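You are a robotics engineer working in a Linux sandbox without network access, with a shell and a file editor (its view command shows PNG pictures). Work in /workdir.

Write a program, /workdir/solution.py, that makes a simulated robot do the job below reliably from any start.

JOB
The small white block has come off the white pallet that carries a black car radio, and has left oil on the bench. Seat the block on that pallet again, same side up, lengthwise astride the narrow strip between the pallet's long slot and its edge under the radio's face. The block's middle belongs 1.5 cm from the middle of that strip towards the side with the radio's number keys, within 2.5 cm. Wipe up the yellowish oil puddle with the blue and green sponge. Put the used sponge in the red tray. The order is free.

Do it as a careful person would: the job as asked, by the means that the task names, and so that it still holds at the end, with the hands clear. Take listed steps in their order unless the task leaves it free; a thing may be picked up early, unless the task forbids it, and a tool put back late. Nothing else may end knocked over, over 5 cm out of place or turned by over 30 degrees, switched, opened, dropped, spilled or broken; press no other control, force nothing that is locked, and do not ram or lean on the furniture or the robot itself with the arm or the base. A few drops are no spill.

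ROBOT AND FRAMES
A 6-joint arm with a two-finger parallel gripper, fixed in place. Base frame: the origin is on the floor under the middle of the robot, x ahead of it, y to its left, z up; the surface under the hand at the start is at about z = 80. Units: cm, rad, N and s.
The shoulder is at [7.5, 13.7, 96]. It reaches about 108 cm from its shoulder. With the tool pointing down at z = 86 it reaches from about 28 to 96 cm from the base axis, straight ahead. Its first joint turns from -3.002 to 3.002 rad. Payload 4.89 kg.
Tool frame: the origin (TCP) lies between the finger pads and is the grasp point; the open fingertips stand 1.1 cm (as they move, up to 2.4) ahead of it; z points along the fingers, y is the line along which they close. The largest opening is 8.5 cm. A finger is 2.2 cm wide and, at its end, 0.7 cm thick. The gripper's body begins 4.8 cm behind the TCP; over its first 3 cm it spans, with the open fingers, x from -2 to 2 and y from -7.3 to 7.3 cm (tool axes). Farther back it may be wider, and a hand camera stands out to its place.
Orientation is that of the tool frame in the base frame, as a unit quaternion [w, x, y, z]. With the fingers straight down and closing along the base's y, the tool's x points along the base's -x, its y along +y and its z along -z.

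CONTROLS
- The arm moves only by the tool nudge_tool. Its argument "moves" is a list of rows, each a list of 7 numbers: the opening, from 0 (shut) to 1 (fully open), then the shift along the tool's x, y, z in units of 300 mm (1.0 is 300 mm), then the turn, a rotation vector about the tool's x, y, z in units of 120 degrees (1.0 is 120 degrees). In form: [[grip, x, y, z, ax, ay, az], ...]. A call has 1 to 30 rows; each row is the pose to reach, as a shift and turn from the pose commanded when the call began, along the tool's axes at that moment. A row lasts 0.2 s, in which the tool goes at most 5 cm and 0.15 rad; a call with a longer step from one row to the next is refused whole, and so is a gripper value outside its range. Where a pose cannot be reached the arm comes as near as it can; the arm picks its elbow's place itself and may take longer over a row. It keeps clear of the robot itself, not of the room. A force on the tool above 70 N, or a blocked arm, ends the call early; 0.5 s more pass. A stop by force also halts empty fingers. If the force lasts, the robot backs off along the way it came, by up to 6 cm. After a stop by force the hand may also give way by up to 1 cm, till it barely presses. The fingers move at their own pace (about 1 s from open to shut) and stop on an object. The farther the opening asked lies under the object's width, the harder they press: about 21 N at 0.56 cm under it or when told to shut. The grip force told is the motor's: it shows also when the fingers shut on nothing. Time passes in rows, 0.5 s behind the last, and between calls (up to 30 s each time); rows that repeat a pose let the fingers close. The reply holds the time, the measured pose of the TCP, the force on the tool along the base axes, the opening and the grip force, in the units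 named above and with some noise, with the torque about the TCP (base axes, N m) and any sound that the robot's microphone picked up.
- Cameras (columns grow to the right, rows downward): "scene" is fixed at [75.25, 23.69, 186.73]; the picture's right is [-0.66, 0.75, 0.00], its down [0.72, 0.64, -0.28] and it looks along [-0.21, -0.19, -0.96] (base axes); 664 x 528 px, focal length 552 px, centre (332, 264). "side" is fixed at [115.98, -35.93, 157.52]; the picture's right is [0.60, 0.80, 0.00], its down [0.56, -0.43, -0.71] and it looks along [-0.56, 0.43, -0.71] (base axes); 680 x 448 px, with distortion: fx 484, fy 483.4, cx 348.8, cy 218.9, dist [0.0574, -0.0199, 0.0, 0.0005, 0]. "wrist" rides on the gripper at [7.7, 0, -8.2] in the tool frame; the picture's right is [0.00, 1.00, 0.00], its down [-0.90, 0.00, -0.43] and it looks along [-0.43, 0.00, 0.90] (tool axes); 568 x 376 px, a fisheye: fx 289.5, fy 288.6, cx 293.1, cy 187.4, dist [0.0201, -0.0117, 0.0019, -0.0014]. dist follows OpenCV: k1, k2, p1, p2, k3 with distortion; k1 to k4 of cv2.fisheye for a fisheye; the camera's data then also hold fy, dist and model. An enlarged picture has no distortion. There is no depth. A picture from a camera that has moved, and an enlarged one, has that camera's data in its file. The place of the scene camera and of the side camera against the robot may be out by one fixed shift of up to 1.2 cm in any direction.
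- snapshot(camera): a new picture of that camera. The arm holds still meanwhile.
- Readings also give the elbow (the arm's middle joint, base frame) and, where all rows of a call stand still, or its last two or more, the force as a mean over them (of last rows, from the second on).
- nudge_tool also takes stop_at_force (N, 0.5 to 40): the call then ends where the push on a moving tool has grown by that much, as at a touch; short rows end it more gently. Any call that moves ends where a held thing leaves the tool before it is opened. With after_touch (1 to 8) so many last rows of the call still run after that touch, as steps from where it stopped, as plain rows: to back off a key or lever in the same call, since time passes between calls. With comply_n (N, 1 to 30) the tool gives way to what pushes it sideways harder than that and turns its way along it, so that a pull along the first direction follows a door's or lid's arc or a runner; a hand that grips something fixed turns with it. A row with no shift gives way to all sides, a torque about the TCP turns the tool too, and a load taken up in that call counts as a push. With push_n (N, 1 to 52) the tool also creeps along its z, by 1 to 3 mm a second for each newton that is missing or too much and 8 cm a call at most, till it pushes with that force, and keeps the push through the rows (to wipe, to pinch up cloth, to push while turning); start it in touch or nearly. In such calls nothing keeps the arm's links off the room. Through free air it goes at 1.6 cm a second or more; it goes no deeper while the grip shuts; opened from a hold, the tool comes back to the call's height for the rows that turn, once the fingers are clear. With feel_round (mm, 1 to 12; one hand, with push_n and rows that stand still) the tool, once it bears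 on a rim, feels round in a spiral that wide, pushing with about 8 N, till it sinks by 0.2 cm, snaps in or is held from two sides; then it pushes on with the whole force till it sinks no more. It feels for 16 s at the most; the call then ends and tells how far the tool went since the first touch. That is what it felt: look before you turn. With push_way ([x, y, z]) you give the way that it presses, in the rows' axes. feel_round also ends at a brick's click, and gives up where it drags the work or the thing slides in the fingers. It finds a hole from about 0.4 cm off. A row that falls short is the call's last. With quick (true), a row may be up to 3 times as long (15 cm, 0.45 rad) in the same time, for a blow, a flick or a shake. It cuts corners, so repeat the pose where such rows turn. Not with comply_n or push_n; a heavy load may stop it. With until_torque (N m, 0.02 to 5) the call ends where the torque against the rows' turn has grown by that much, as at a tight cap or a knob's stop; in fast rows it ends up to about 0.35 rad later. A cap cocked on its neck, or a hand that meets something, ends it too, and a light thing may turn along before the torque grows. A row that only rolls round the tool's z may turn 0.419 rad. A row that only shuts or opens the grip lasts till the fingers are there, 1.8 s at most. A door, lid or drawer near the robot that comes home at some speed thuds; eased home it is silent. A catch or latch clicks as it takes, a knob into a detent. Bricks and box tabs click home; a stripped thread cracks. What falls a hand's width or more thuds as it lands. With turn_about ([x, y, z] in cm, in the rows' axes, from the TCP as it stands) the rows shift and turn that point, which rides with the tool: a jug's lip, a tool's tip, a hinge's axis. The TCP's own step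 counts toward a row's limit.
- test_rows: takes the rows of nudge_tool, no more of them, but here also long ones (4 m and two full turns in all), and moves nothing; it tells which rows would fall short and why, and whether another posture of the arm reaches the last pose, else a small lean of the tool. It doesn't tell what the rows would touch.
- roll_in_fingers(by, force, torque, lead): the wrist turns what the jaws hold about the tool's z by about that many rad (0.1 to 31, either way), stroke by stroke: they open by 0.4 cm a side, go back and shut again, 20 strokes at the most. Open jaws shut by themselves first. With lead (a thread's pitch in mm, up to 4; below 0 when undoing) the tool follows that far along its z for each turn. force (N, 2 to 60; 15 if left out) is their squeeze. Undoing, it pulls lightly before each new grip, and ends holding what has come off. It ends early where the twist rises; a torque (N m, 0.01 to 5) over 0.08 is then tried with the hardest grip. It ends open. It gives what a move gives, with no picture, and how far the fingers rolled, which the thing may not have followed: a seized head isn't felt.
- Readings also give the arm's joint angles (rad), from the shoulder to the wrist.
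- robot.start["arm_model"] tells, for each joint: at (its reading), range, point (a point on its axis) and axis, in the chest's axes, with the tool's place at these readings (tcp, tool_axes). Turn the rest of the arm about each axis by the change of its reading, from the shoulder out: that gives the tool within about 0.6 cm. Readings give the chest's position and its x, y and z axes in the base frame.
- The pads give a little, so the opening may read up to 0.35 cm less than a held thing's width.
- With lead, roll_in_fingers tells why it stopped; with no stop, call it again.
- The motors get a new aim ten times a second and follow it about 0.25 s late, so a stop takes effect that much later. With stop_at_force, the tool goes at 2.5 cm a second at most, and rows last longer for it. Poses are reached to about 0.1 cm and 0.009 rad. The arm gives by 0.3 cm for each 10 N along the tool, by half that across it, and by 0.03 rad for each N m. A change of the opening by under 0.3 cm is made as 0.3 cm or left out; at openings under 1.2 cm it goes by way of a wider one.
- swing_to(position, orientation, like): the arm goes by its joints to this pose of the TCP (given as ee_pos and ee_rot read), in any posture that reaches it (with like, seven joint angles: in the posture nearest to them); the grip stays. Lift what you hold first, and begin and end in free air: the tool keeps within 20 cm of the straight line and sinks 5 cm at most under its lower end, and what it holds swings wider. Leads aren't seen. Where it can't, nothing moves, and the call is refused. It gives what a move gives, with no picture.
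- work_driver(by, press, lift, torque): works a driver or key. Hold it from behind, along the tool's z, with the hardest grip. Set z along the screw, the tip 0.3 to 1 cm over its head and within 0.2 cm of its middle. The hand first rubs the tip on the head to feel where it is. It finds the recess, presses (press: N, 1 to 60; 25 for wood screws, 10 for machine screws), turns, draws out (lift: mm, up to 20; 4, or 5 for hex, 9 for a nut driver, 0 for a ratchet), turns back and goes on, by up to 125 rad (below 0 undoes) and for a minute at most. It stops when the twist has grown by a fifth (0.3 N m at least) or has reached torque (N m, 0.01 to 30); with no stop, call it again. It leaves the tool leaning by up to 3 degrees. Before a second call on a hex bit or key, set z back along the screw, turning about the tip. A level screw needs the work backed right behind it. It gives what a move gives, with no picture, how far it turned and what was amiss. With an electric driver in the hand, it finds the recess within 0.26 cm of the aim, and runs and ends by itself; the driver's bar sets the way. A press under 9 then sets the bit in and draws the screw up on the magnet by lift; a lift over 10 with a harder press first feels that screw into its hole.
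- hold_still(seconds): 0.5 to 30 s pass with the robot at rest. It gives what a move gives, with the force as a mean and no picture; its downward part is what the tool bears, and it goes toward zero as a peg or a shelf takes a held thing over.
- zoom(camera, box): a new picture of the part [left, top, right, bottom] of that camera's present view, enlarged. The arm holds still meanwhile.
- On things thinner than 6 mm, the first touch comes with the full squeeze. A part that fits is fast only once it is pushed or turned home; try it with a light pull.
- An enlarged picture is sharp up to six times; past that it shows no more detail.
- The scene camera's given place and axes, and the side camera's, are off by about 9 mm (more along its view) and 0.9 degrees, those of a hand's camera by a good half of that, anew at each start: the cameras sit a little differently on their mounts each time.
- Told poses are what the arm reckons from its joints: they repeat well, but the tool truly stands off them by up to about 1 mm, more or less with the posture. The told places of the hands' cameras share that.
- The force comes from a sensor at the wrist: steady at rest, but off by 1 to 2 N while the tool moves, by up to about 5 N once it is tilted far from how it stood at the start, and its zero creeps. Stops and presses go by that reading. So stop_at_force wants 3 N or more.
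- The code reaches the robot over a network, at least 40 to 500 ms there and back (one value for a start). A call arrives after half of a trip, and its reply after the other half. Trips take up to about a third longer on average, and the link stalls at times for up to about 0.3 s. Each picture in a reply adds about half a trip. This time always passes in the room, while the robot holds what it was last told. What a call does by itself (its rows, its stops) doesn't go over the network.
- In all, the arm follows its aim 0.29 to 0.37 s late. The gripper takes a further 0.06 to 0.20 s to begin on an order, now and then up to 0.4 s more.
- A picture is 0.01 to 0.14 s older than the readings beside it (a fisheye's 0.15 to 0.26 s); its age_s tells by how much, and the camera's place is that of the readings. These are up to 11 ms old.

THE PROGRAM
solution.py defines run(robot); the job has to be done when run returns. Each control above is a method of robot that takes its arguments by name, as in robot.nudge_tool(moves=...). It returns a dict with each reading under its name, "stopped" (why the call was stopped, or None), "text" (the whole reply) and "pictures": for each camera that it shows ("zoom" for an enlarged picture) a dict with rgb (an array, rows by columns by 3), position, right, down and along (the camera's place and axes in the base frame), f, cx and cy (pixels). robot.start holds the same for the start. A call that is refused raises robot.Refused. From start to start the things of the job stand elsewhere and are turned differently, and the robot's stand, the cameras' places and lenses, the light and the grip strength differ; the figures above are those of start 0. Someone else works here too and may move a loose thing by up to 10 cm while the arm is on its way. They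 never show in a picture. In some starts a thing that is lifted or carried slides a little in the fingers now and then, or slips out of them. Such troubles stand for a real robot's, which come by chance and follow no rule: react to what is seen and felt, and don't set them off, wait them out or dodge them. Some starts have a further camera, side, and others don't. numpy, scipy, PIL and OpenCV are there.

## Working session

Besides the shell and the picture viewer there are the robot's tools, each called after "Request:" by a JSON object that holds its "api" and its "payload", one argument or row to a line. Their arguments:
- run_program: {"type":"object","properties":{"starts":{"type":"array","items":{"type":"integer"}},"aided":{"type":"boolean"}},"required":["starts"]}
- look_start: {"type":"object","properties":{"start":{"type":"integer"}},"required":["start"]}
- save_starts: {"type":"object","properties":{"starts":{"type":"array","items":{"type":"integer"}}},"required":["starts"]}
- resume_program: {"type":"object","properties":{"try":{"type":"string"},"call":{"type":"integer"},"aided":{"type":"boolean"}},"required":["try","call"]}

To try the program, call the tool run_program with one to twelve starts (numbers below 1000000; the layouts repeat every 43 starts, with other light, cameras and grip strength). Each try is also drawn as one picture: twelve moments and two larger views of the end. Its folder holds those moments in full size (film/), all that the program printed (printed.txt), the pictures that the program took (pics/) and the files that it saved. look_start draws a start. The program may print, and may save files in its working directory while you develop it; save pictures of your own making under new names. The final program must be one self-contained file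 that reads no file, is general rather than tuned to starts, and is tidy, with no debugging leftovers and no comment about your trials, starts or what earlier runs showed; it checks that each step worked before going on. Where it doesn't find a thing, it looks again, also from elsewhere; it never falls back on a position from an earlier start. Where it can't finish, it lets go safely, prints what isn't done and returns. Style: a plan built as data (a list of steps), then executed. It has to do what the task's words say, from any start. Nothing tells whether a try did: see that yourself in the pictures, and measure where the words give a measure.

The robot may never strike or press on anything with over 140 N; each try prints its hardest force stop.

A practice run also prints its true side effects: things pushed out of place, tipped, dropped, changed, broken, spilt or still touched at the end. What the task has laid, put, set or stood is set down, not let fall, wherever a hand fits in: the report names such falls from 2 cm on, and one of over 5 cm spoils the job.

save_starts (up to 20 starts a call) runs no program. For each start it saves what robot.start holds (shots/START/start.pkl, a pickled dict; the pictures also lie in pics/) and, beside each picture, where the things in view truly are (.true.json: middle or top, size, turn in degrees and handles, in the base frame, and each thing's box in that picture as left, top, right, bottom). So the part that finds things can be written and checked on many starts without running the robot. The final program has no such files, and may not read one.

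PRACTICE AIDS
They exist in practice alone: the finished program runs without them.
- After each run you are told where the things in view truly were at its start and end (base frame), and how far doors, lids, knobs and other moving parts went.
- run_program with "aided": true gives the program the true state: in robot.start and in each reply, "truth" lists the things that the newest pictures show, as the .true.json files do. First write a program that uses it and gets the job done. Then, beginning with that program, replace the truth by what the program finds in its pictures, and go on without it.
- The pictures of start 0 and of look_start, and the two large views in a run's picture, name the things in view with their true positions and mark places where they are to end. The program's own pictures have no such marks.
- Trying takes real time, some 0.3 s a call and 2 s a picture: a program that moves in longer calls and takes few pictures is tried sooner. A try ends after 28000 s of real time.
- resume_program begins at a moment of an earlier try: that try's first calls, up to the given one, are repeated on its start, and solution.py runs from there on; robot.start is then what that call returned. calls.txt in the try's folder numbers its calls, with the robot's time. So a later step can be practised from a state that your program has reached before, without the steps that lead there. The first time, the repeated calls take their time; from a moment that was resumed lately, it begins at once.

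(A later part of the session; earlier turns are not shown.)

```bash
cd /workdir && sed -n 1050,1604p solution.py | head -c 29500
```

```text
        self.arm.settle()
        camera = self.arm.pose @ self.camera @ self.mount
        size = np.array(self.lens.rgb.shape[1::-1])
        half = min(self.lens.focal[0] * half / np.linalg.norm(target - camera[:3, 3]), size[1] / 2 - 1)
        centre = np.clip(self.lens.project(target, camera), half, size - 1 - half)
        box = [int(value) for value in (*(centre - half), *(centre + half))]
        return CloseUp(self.robot.zoom(camera="wrist", box=box)["pictures"]["zoom"], self.mount, target)

    def tour(self):
        """New pictures from all cameras, one set for each stop of the hand's tour over the bench."""
        middle = 0.0 if self.room.seat is None else self.arm.bearing(self.room.seat[:3, 3]) - 0.2
        for turn, radius in TOUR:
            stop = tool_pose(self.arm.shoulder + radius * heading(middle + turn) + 18 * UP, middle + turn, 0.1)
            if self.room.seat is None:
                self.arm.move(self.raised(self.arm.pose, BENCH + 24, FULL_OPENING), stop)
            else:
                with suppress(NoWay):
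                    self.travel(stop)
            yield [self.wide_view()] + self.fixed_views()

    def sightings(self, spotter):
        """Places where a thing may be: where it was seen last and round there, then what the cameras suggest."""
        if spotter in self.last_seen:
            ring = [self.last_seen[spotter] + 7.5 * heading(angle) for angle in np.arange(6) * math.tau / 6]
            for position in [self.last_seen[spotter], *filter(self.within_reach, ring)]:
                yield Spot(1.0, position, None)
        for views in chain([] if spotter in self.last_seen else [self.first_views], self.tour()):
            spots = [spot for view in views for spot in spotter(Overhead(view, WHOLE_BENCH))
                     if self.within_reach(spot.position)]
            tried = []
            for spot in sorted(spots, key=lambda spot: -spot.score):
                if len(tried) < 3 and all(np.linalg.norm(spot.position - other) > 8 for other in tried):
                    tried.append(spot.position)
                    yield spot

    def search(self, spotter, examine, name):
        """Examines one sighting after the other; gives the first thing that is confirmed."""
        for spot in self.sightings(spotter):
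            with suppress(NoWay):
                found = examine(spot)
                if found is not None:
                    return found
        raise Setback(f"the {name} was not found")

    def within_reach(self, position):
        """Whether a place is in the arm's range and, once the seat is known, on the bench before it."""
        if not 25 < self.arm.radius(position) < 112:
            return False
        if self.room.seat is None:
            return True
        x, y, _ = self.room.from_seat(position)
        return -60 < x < SLOT_FAR and abs(y) < 55


# ---------------------------------------------------------------- the block

class BlockWork:
    """Finds the pallet and the block, and brings the one onto the other."""

    SPARE, SQUEEZE = 1.7, 0.75
    BY_ENDS, BY_SIDES = (0.0, math.pi), (math.pi / 2, -math.pi / 2)
    SEATING_LEANS = (0.36, 0.28, 0.45)
    LEANS = np.arange(-0.72, 0.55, 0.12)
    BEFORE_SEAT = frame((-4.5, 0.0, 1.6))

    def __init__(self, hand):
        self.hand, self.arm, self.room = hand, hand.arm, hand.room
        self.calibrated = self.just_set_aside = False
        self.block = self.views = self.destination = self.hold = None

    def pallet_is_measured(self):
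        return self.calibrated

    def fit_pallet(self, standoff, turn, radius):
        """Looks for the slot at several depths, since the camera may sit well off along its view."""
        slot = place(self.room.seat, PALLET.middle)
        self.hand.travel(self.hand.vantage(slot, standoff, yaw_of(self.room.seat) + turn))
        view = self.hand.close_up(slot, 8.0 + radius)
        poses = [shifted(self.room.seat @ frame(turn=(0, 0, yaw)), depth * view.pose[:3, 2])
                 for yaw, depth in product(np.arange(-0.03, 0.031, 0.005) * radius, range(-3, 4))]
        fit = recognise(PALLET, poses, view, radius, FREE, 3)[0]
        return fit, view

    def examine_seat(self, spot):
        self.room.seat, seat = spot.detail, None
        try:
            fit, view = self.fit_pallet(24.0, 0.0, 5.0)
            if fit.share > 0.6:
                position, along = fit.pose[:3, 3], view.pose[:3, 2]
                seat = level(position + along * (BENCH - position[2]) / along[2], yaw_of(fit.pose))
        finally:
            self.room.seat = seat
        return seat

    def find_pallet(self):
        self.room.seat = None
        self.hand.search(spot_seats, self.examine_seat, "pallet with the radio")

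    def measure_pallet(self):
        """Looks at the slot with the hand turned three ways, which also tells how its camera sits."""
        looks = (self.fit_pallet(13.0, turn, 2.0) for turn in (0.7, -0.1, -0.9, -0.5, 0.3, 0.9))
        matches = list(islice((view.match(PALLET, fit.pose, 0.1) for fit, view in looks if fit.share > 0.75), 3))
        if len(matches) < 3:
            raise Setback("the pallet's slot could not be made out")
        mount, seat, error = solve_mount(PALLET, matches, self.room.seat)
        if error > 1.5:
            raise Setback("the views of the pallet's slot disagree")
        self.hand.mount, self.calibrated = mount, True
        self.room.seat = level((*seat[:2, 3], BENCH), yaw_of(seat))

    def shape_at(self, position):
        return BLOCK_BEHIND_RAIL if abs(self.room.from_seat(position)[0]) < 1.2 else BLOCK

    def block_candidates(self, view, position, radius):
        foot = np.array([*position[:2], self.room.ground(position)])
        poses = [resting_block(foot, yaw, roll) for roll in RESTING_ROLLS for yaw in np.arange(0, math.tau, 0.1)]
        fits = recognise(self.shape_at(position), poses, view, radius, FREE)
        return [fit for fit in fits if fit.share > 0.6 and fit.score > 3]

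    def fit_block(self, poses, views):
        """The pose that best fits these views; one flat on the bench is preferred to a tilted one."""
        shape = self.shape_at(place(poses[0], BLOCK.middle))
        free = max((measure(shape, pose, views, FREE) for pose in poses), key=lambda fit: fit.score)
        roll = min(RESTING_ROLLS, key=lambda roll: abs(wrap(roll - roll_of(free.pose))))
        flat = resting_block((*place(free.pose, BLOCK.middle)[:2], BENCH), yaw_of(free.pose), roll)
        flat = measure(shape, flat, views, RESTING)
        return flat.pose if flat.score > 0.7 * free.score else free.pose

    def share_shown(self, block, view):
        """How much of the edges of a block at this pose shows in a view."""
        return measure(self.shape_at(place(block, BLOCK.middle)), block, [view], FIXED).share

    def is_supported(self, block):
        corners = place(block, BLOCK_CORNERS)
        return (corners[:, 2].min() > BENCH - 0.6 and (corners[:, 2] - self.room.ground(corners)).min() < 0.7
                and self.room.from_seat(corners)[:, 0].max() < RADIO_FACE + 1)

    def recognise_block(self, position):
        """Looks at a place from where the hand is and, if the block seems to be there, from the side."""
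        first = self.hand.close_up(position, 8.0)
        fits = self.block_candidates(first, position, 5.0)
        if not fits:
            return None
        position = place(fits[0].pose, BLOCK.middle)
        bearing = self.arm.bearing(position)
        turn = 0.8 if wrap(yaw_of(fits[0].pose) - bearing) > 0 else -0.8
        self.hand.travel(self.hand.vantage(position, 12.0, bearing + turn))
        views = [first, self.hand.close_up(position, 5.0)]
        fits += self.block_candidates(views[1], position, 2.0)
        block = self.fit_block([fit.pose for fit in fits], views)
        share = min(self.share_shown(block, view) for view in views)
        return (block, views) if share > 0.73 and self.is_supported(block) else None

    def examine_block(self, spot):
        """Looks for the block at a spot, then at the white patches that show round it."""
        view = self.hand.view_from_above(spot.position)
        lookout = self.arm.pose
        others = spot_blocks(Overhead(view, Grid((*spot.position[:2], BENCH + 1.5), 22, 0.2)))
        others = [other for other in others if other.score > 0.04 and self.hand.within_reach(other.position)]
        for candidate in [spot] + others[:2]:
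            with suppress(NoWay):
                if not np.allclose(self.arm.pose, lookout, atol=0.1):
                    self.hand.travel(lookout)
                found = self.recognise_block(candidate.position)
                if found:
                    return found
        return None

    def find_block(self):
        self.block, self.views = self.hand.search(spot_blocks, self.examine_block, "block")
        self.hand.last_seen[spot_blocks] = place(self.block, BLOCK.middle)

    def block_is_seated(self):
        self.find_block()
        x, y, z = self.room.from_seat(self.block[:3, 3])
        askew = np.linalg.norm(turn_between(self.room.seat, self.block))
        return abs(x + 0.1) < 0.3 and abs(y) < 1.2 and abs(z) < 0.3 and askew < 0.08

    def grip(self, block, turn, lean):
        """The tool pose that takes the block as deep as the ground lets the fingertips go, and the width held."""
        pose = tool_pose(place(block, BLOCK_GRIP), yaw_of(block) + turn, lean)
        across = place(np.linalg.inv(pose) @ block, BLOCK_CORNERS)[:, 1]
        width = np.ptp(across)
        pose = pose @ frame((0.0, across.min() + width / 2, 0.8 - fingertip(width)))
        points = np.vstack([fingertip_points(width), fingertip_points(width + self.SPARE)])
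        for _ in range(60):
            tips = place(pose, points)
            if (tips[:, 2] - self.room.ground(tips)).min() > 0.18:
                break
            pose = drawn_back(pose, 0.04)
        return pose, width

    def handling_risk(self, pose, width):
        return self.hand.risk([pose, drawn_back(pose, 4.5), drawn_back(pose, 9.5)], width + self.SPARE)

    def transfers(self):
        """Ways to move the block, as (cost, the tool's turn against it, lean, where it then is).

        It goes straight to the seat where the grip for that can be had. Otherwise it goes to a
        clear place, where it is stood up as far as the wrist can roll it, and faced to the seat.
        Where its ends are out of reach, it is taken there by its sides. A block that was just
        set aside is only set aside again as a last resort.
        """
        roll, facing = roll_of(self.block), yaw_of(self.room.seat)
        if abs(roll) < 0.35:
            for rank, lean in enumerate(self.SEATING_LEANS):
                yield 0.2 * rank, 0.0, lean - roll, self.room.seat @ self.BEFORE_SEAT
        wanted = 0.0 if abs(roll) < 2.3 else -math.pi / 2
        amiss = abs(wrap(roll - wanted))
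        spot = self.room.free_spots(self.block[:3, 3], self.arm)[0]
        aside = 10.0 if self.just_set_aside else 1.5
        for turn, taken, left in product(self.BY_ENDS, self.LEANS, self.LEANS):
            rolled = roll + (taken - left) * math.cos(turn)
            if abs(wrap(rolled - wanted)) < amiss + 0.07:
                cost = aside + 3 * abs(wrap(rolled - wanted)) + 0.3 * (abs(taken) + abs(left))
                yield cost, turn, taken, resting_block(spot, facing, rolled)
        for turn, lean in product(self.BY_SIDES, self.LEANS):
            yield aside + 1 + 3 * amiss + 0.6 * abs(lean), turn, lean, resting_block(spot, facing, roll)

    def plan_transfer(self):
        options = [(math.inf, None)]
        for cost, turn, lean, destination in sorted(self.transfers(), key=lambda transfer: transfer[0]):
            least = min(option[0] for option in options)
            if cost >= least:
                break
            grip, width = self.grip(self.block, turn, lean)
            hold = np.linalg.inv(grip) @ self.block
            goal = destination @ np.linalg.inv(hold)
            cost += self.hand.hindrance(grip) + self.handling_risk(grip, width) + self.handling_risk(goal, width)
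            cost += 0.1 * abs(self.arm.posture(goal) - self.arm.posture(grip))[3]
            if cost < least:
                cost += self.hand.route(grip, goal, width, block_load(hold))[0]
                options.append((cost, (turn, lean, destination)))
        return cheapest(options, "take the block")

    def take_block(self):
        turn, lean, self.destination = self.plan_transfer()
        self.just_set_aside = False
        grip, width = self.grip(self.block, turn, lean)
        self.hand.travel(drawn_back(grip, 4.5))
        self.arm.jaws(width + self.SPARE)
        view = self.hand.close_up(place(self.block, BLOCK.middle), 4.5)
        block = self.fit_block([self.block], self.views + [view])
        if self.share_shown(block, view) < 0.65:
            raise Setback("the block is no longer where it was")
        grip, width = self.grip(block, turn, lean + wrap(roll_of(self.block) - roll_of(block)) * math.cos(turn))
        self.arm.move(drawn_back(grip, 2.5), pace=1.0)
        self.hand.grasp(grip, width - self.SQUEEZE, block_load(np.linalg.inv(grip) @ block))
        hold = np.linalg.inv(self.arm.pose) @ block
        self.hold = squared(hold) if turn in self.BY_ENDS else hold
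        if abs(self.arm.width - width) > 0.45:
            raise Setback("the fingers hold the block askew")

    def carry_block(self):
        goal = self.destination @ np.linalg.inv(self.hold)
        self.hand.travel(self.hand.raised(goal, BENCH + 1.5, self.arm.width, self.hand.load))

    def measure_hold(self):
        """Looks how the block sits in the fingers now."""
        expected = self.arm.pose @ self.hold
        view = self.hand.close_up(place(expected, BLOCK.middle), 4.5)
        poses = [nudged(expected, BLOCK.middle, np.array([0, 0, -sunk, 0, roll, 0]))
                 for sunk, roll in product((0, 0.3, 0.6, 0.9, 1.2), (-0.3, -0.15, 0, 0.15, 0.3))]
        fits = [measure(BLOCK, expected, [view], HELD)] + recognise(BLOCK, poses, view, 0.6, HELD)
        fit = max((fit for fit in fits if screw_shows(fit.pose, view)), key=lambda fit: fit.score, default=None)
        if fit is None or fit.share < 0.62:
            self.hand.load = block_load(shifted(self.hold, (0.0, 0.0, 1.5)))
            raise Setback("the block has slid too far in the fingers")
        self.hold = squared(np.linalg.inv(self.arm.pose) @ fit.pose)
        self.hand.load = block_load(self.hold)

    def bring_to_seat(self):
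        """Takes the leg over the rail and up to the pallet's edge, low enough to follow that edge down."""
        self.measure_hold()
        way = [self.room.seat @ frame((x, 0, z)) @ np.linalg.inv(self.hold)
               for x, z in ((-3.0, 1.3), (-0.7, 0.85), (0.45, 0.8), (0.0, 0.0))]
        if self.hand.risk(way, BLOCK_LENGTH) == math.inf:
            raise Setback("the block sits too far askew in the fingers")
        if self.arm.move(*way[:2], pace=0.5, turn=0.05, stop_at_force=6.0):
            raise Setback("the block met something on its way to the seat")
        self.arm.feel(way[2], pace=0.1)

    def set_block_down(self):
        self.just_set_aside = self.room.from_seat(self.destination[:3, 3])[0] < RAIL_NEAR
        if not self.just_set_aside:
            self.bring_to_seat()
        self.hand.lower(BENCH)
        self.hand.last_seen[spot_blocks] = place(self.arm.pose @ self.hold, BLOCK.middle)
        self.hand.release(self.arm.width + 1.2)
        self.hand.withdraw()


# ---------------------------------------------------------------- the oil and the sponge

class SpongeWork:
    """Wipes up the oil and lays the sponge in the tray."""

    PRESSURE = 6.0

    def __init__(self, hand):
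        self.hand, self.arm, self.room = hand, hand.arm, hand.room
        self.puddle = self.oil = self.tray = self.hold = self.size = None
        self.laid_down = False

    def fit_tray(self, view, near):
        top = Overhead(view, Grid((*near[:2], BENCH + 3), 28, 0.2))
        covers = top.sponge | top.grid.morph(top.red, cv2.MORPH_CLOSE, 6.0)
        fit = fit_box(top, top.red, covers, TRAY_SIZE, near)
        if fit is None or fit.match < 0.8 or fit.seen < 0.03:
            return False
        self.tray = fit.pose
        self.hand.last_seen[spot_trays] = fit.pose[:3, 3]
        return True

    def examine_tray(self, spot):
        view = self.hand.view_from_above(spot.position)
        return view if self.fit_tray(view, spot.position) else None

    def find_tray(self):
        return self.hand.search(spot_trays, self.examine_tray, "red tray")

    def fit_sponge(self, view, near):
        top = Overhead(view, Grid((*near[:2], BENCH + 2), 22, 0.15))
        fits = [fit_box(top, top.sponge, top.red, size, spot.position)
                for spot in spot_sponges(top) for size in SPONGE_SIZES]
        fit = max(filter(None, fits), key=lambda fit: fit.match, default=None)
        if fit is None or fit.match < 0.75 or fit.seen < 0.4:
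            return None
        self.hand.last_seen[spot_sponges] = fit.pose[:3, 3]
        return fit

    def examine_sponge(self, spot):
        return self.fit_sponge(self.hand.view_from_above(spot.position), spot.position)

    def examine_puddle(self, spot):
        top = Overhead(self.hand.view_from_above(spot.position), Grid((*spot.position[:2], BENCH), 18, 0.15))
        puddles = [puddle for puddle in spot_puddles(top) if puddle.score > 0.15]
        return max(puddles, key=lambda puddle: puddle.score).detail if puddles else None

    def pose_beside_puddle(self):
        """A pose from which the camera sees the puddle's place past the sponge in the fingers."""
        middle = np.array([*self.puddle.mean(axis=0), self.arm.pose[2, 3]])
        options = []
        for yaw, side in product(np.arange(0, math.tau, math.pi / 6), (12.0, -12.0)):
            pose = tool_pose(place(level(middle, yaw), (4.5, side, 0)), yaw)
            pose = self.hand.raised(pose, BENCH + 2.5, self.arm.opening, self.hand.load)
            change = self.arm.posture(pose) - self.arm.posture(self.arm.pose)
            cost = 0.2 * abs(change[3]) + 0.03 * np.linalg.norm(pose[:3, 3] - self.arm.pose[:3, 3])
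            cost += 0.2 * max(-42 - self.room.from_seat(pose[:3, 3])[0], 0)
            options.append((cost + self.hand.risk([pose], self.arm.opening, self.hand.load), pose))
        return cheapest(options, "look at the wiped place")

    def oil_is_gone(self):
        if self.puddle is None:
            self.puddle = self.oil = self.hand.search(spot_puddles, self.examine_puddle, "oil puddle")
            self.find_tray()
            return False
        middle = np.array([*self.puddle.mean(axis=0), BENCH])
        if self.hand.load.name:
            self.hand.travel(self.pose_beside_puddle())
            view = self.hand.wide_view()
        else:
            view = self.hand.view_from_above(middle)
        grid = Grid(middle, 16, 0.15)
        top = Overhead(view, grid)
        place_of_puddle = cv2.fillConvexPoly(np.zeros(grid.shape, np.uint8),
                                             np.round(grid.pixels(self.puddle)).astype(np.int32), 1) > 0
        left = grid.morph(top.oil(), cv2.MORPH_OPEN, 0.45) & grid.morph(place_of_puddle, cv2.MORPH_DILATE, 6.0)
        shown = (top.seen & ~top.sponge)[place_of_puddle].mean()
        if left.sum() * grid.cell ** 2 > 0.3:
            self.oil = grid.points[left][:, :2]
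            return False
        return shown > 0.85

    def sponge_grip(self, sponge):
        """The tool pose that takes the sponge across its width, and how wide to open for it."""
        options, height = [], max(sponge.size[2] - 2.9, 3.1)
        for flip, along, spare, lean in product((0, math.pi), (0, 1, -1, 2, -2), (2.5, 1.2, 0.6), (0, 0.2, -0.2)):
            cost = 0.2 * abs(along) + 0.2 * (2.5 - spare) + 3 * abs(lean)
            pose = tool_pose(place(sponge.pose, (along, 0, height)), yaw_of(sponge.pose) + flip, lean)
            cost += 0.1 * abs(self.arm.posture(pose)[3])
            if all(cost < option[0] for option in options):
                opening = min(sponge.size[1] + spare, FULL_OPENING)
                way = [pose, drawn_back(pose, 8.0)]
                cost += self.hand.risk(way, opening, NO_LOAD._replace(ignore=("sponge", "oil")))
                if self.tray is not None and self.inside_tray(sponge.pose[:3, 3]):
                    cost = 0.0 if self.arm.reaches(way) else math.inf
                    cost += 0.1 * abs(along) - min(self.tray_clearance(place(pose, hand_points(opening))), 0.3)
                options.append((cost + self.hand.hindrance(pose), (pose, opening)))
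        return cheapest(options, "take the sponge")

    def take_sponge(self):
        if self.hand.load.name:
            return
        first = self.hand.search(spot_sponges, self.examine_sponge, "sponge")
        grip, opening = self.sponge_grip(first)
        self.hand.travel(drawn_back(grip, 8.0))
        sponge = self.fit_sponge(self.hand.wide_view(), first.pose[:3, 3])
        if sponge is None or np.linalg.norm(sponge.pose[:3, 3] - first.pose[:3, 3]) > 2.0:
            raise Setback("the sponge is no longer where it was")
        grip, opening = self.sponge_grip(sponge)
        self.arm.move(drawn_back(grip, 8.0))
        if opening < FULL_OPENING:
            self.arm.jaws(opening)
        self.arm.move(drawn_back(grip, 3.5))
        self.hold, self.size, self.laid_down = np.linalg.inv(grip) @ sponge.pose, sponge.size, False
        self.hand.grasp(grip, 0.75 * self.size[1], sponge_load(self.hold, self.size))
        self.arm.move(shifted(self.arm.pose, 2.0 * UP), pace=1.0)

    def plan_strokes(self):
        """The tool's way to and fro over the oil, with the sponge's long side leading."""
        options = []
        for yaw in np.arange(0, math.tau, math.pi / 12):
            across, along = self.oil @ heading(yaw)[:2], self.oil @ heading(yaw + math.pi / 2)[:2]
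            spare = max(np.ptp(across) - self.size[0] + 2.0, 0)
            lanes = (across.min() + across.max()) / 2 + np.linspace(-spare, spare, 3) / 2
            ends = along.min() - self.size[1] / 2 - 0.7, along.max() + self.size[1] / 2 + 0.7
            for first, last in (ends, ends[::-1]):
                stops = [(lanes[0], first), (lanes[0], last), (lanes[2], last), (lanes[2], first),
                         (lanes[1], first), (lanes[1], last)]
                way = [level((0, 0, BENCH), yaw) @ frame((x, y, 0)) @ np.linalg.inv(self.hold) for x, y in stops]
                change = self.arm.posture(way[0]) - self.arm.posture(self.arm.pose)
                cost = 0.1 * abs(change[3]) + 0.01 * np.linalg.norm(way[0][:3, 3] - self.arm.pose[:3, 3])
                cost += 0.1 * spare + 0.2 * max(-46 - min(self.room.from_seat(pose[:3, 3])[0] for pose in way), 0)
                swept = self.arm.between(way[1::-1] + way[2:4], 2.0, 0.2)
                options.append((cost + self.hand.risk(swept, self.arm.opening, self.hand.load), way))
        return cheapest(options, "wipe")

    def wipe(self):
        way = self.plan_strokes()
        self.hand.travel(shifted(way[0], 2.0 * UP))
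        if self.hand.lower(BENCH) > 1.9:
            raise Setback("the sponge met something above the bench")
        for pose in way[1:]:
            self.arm.move(shifted(pose, UP * (self.arm.pose[2, 3] - pose[2, 3])), pace=1.0, push_n=self.PRESSURE)
        self.arm.move(shifted(way[-1], 2.0 * UP), pace=1.0)

    def inside_tray(self, position):
        return (abs(place(np.linalg.inv(self.tray), position)[:2]) < np.array(TRAY_SIZE[:2]) / 2).all()

    def tray_clearance(self, points):
        """How far points over the tray keep from its walls."""
        local = place(np.linalg.inv(self.tray), points)
        inward = (np.array(TRAY_SIZE[:2]) / 2 - TRAY_WALL - abs(local[:, :2])).min(axis=1)
        return np.maximum(inward, local[:, 2] - TRAY_SIZE[2]).min()

    def pose_over_tray(self):
        """The pose from which the sponge sinks into the tray with the most room and the least lean."""
        points = np.vstack([hand_points(FULL_OPENING), self.hand.load.points])
        points, middle = points[points[:, 2] > -9], self.tray[:3, 3]
        options = []
        for lean, turn in product(np.arange(0, 0.65, 0.08), np.arange(0, math.tau, math.pi / 12)):
            pose = tool_pose_towards(middle, yaw_of(self.tray) + turn, lean, self.arm.bearing(middle))
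            sponge = place(pose, self.hand.load.points)
            pose = shifted(pose, middle - (*sponge.mean(axis=0)[:2], sponge[:, 2].min() - TRAY_WALL))
            cost = lean + 0.03 * abs(self.arm.posture(pose) - self.arm.posture(self.arm.pose))[3]
            for x, y in product(range(-3, 4), (-0.5, 0, 0.5)):
                low = shifted(pose, self.tray[:3, :2] @ (x, y))
                high = shifted(low, UP * (TRAY_SIZE[2] + 1.5))
                if self.arm.reaches([low, high]):
                    room = min(self.tray_clearance(place(low, points)), 1.2)
                    options.append((cost + 0.02 * abs(x) - room, high))
        return cheapest(options, "reach into the tray")

    def carry_to_tray(self):
        """Carries the sponge low until it is near the tray, then over it, and looks that it is still there."""
        if self.tray is None:
            raise Setback("the tray's place is not known")
        away = (self.arm.pose[:3, 3] - self.tray[:3, 3]) * (1, 1, 0)
        if np.linalg.norm(away) > 24:
            near = shifted(self.arm.pose, away * (19 / np.linalg.norm(away) - 1))
            if self.hand.risk([near], self.arm.opening, self.hand.load) == 0:
                self.hand.travel(near)
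        for _ in range(3):
            self.hand.travel(self.pose_over_tray())
            tray = self.tray
            if not self.fit_tray(self.hand.wide_view(), tray[:3, 3]):
                break
            corners = box_points(TRAY_SIZE)
            gaps = np.linalg.norm(place(tray, corners)[:, None] - place(self.tray, corners), axis=2).min(axis=1)
            if gaps.max() < 1.0:
                self.tray = tray
                return
        self.tray = None
        raise Setback("the tray is no longer where it was")

    def lay_sponge_down(self):
        height = self.hand.lower(BENCH + TRAY_WALL)
        if height > 2.2:
            raise Setback("the sponge caught on the tray's rim")
        self.hand.last_seen[spot_sponges], self.laid_down = self.tray[:3, 3], True
        self.hand.release_sponge(BENCH + TRAY_WALL)
        self.arm.move(shifted(self.arm.pose, 2.5 * UP), pace=1.0)
        self.hand.withdraw()

    def sponge_is_in_tray(self):
        if self.hand.load.name:
            return False
        view = self.find_tray()
        grid = Grid((*self.tray[:2, 3], BENCH + TRAY_SIZE[2]), 16, 0.2)
        sponge = grid.morph(Overhead(view, grid).sponge, cv2.MORPH_OPEN, 1.0)
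        beyond = (abs(place(np.linalg.inv(self.tray), grid.points)[..., :2]) - np.array(TRAY_SIZE[:2]) / 2).max(axis=2)
        sponge = max(grid.blobs(sponge, 1, 200), key=lambda blob: blob[beyond < 0].sum(), default=sponge)
        within, over = (sponge[part].sum() * grid.cell ** 2 for part in (beyond < 0.6, beyond >= 0.6))
        return self.laid_down and within > 15 and over < 2.0


# ---------------------------------------------------------------- the plan

Step = namedtuple("Step", "goal holds actions tries vital", defaults=(False,))


def make_plan(hand):
    """Each step has a check, and actions that are repeated until that check holds."""
    block, sponge = BlockWork(hand), SpongeWork(hand)
    seat_block = [block.take_block, block.carry_block, block.set_block_down]
    return [
        Step("the pallet is found and measured", block.pallet_is_measured,
             [block.find_pallet, block.measure_pallet], tries=3, vital=True),
        Step("the block is seated on the pallet", block.block_is_seated, seat_block, tries=12),
        Step("the oil is wiped up", sponge.oil_is_gone, [sponge.take_sponge, sponge.wipe], tries=7),
        Step("the sponge is laid in the red tray", sponge.sponge_is_in_tray,
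             [sponge.take_sponge, sponge.carry_to_tray, sponge.lay_sponge_down], tries=6),
        Step("the block is in its seat at the end", block.block_is_seated, seat_block, tries=3),
        Step("the hand is clear of the work", hand.is_clear, [hand.park], tries=2),
    ]


def carry_out(step, hand):
    """Tells whether the step's goal holds. After any setback the hand lets go before it tries again."""
    for tries_left in range(step.tries, -1, -1):
        try:
            if step.holds():
                return True
            for action in step.actions if tries_left else ():
                action()
        except Exception as setback:
            print(f"setback: {setback}")
            with suppress(Setback, hand.robot.Refused):
                hand.let_go()
    return False


def run(robot):
    hand = Hand(robot)
    plan, done = make_plan(hand), []
    for step in plan:
        if carry_out(step, hand):
            done.append(step)
        elif step.vital:
            break
    with suppress(Setback, robot.Refused):
        hand.let_go()
    for step in plan:
        print(f"{'done' if step in done else 'NOT done'}: {step.goal}")
```

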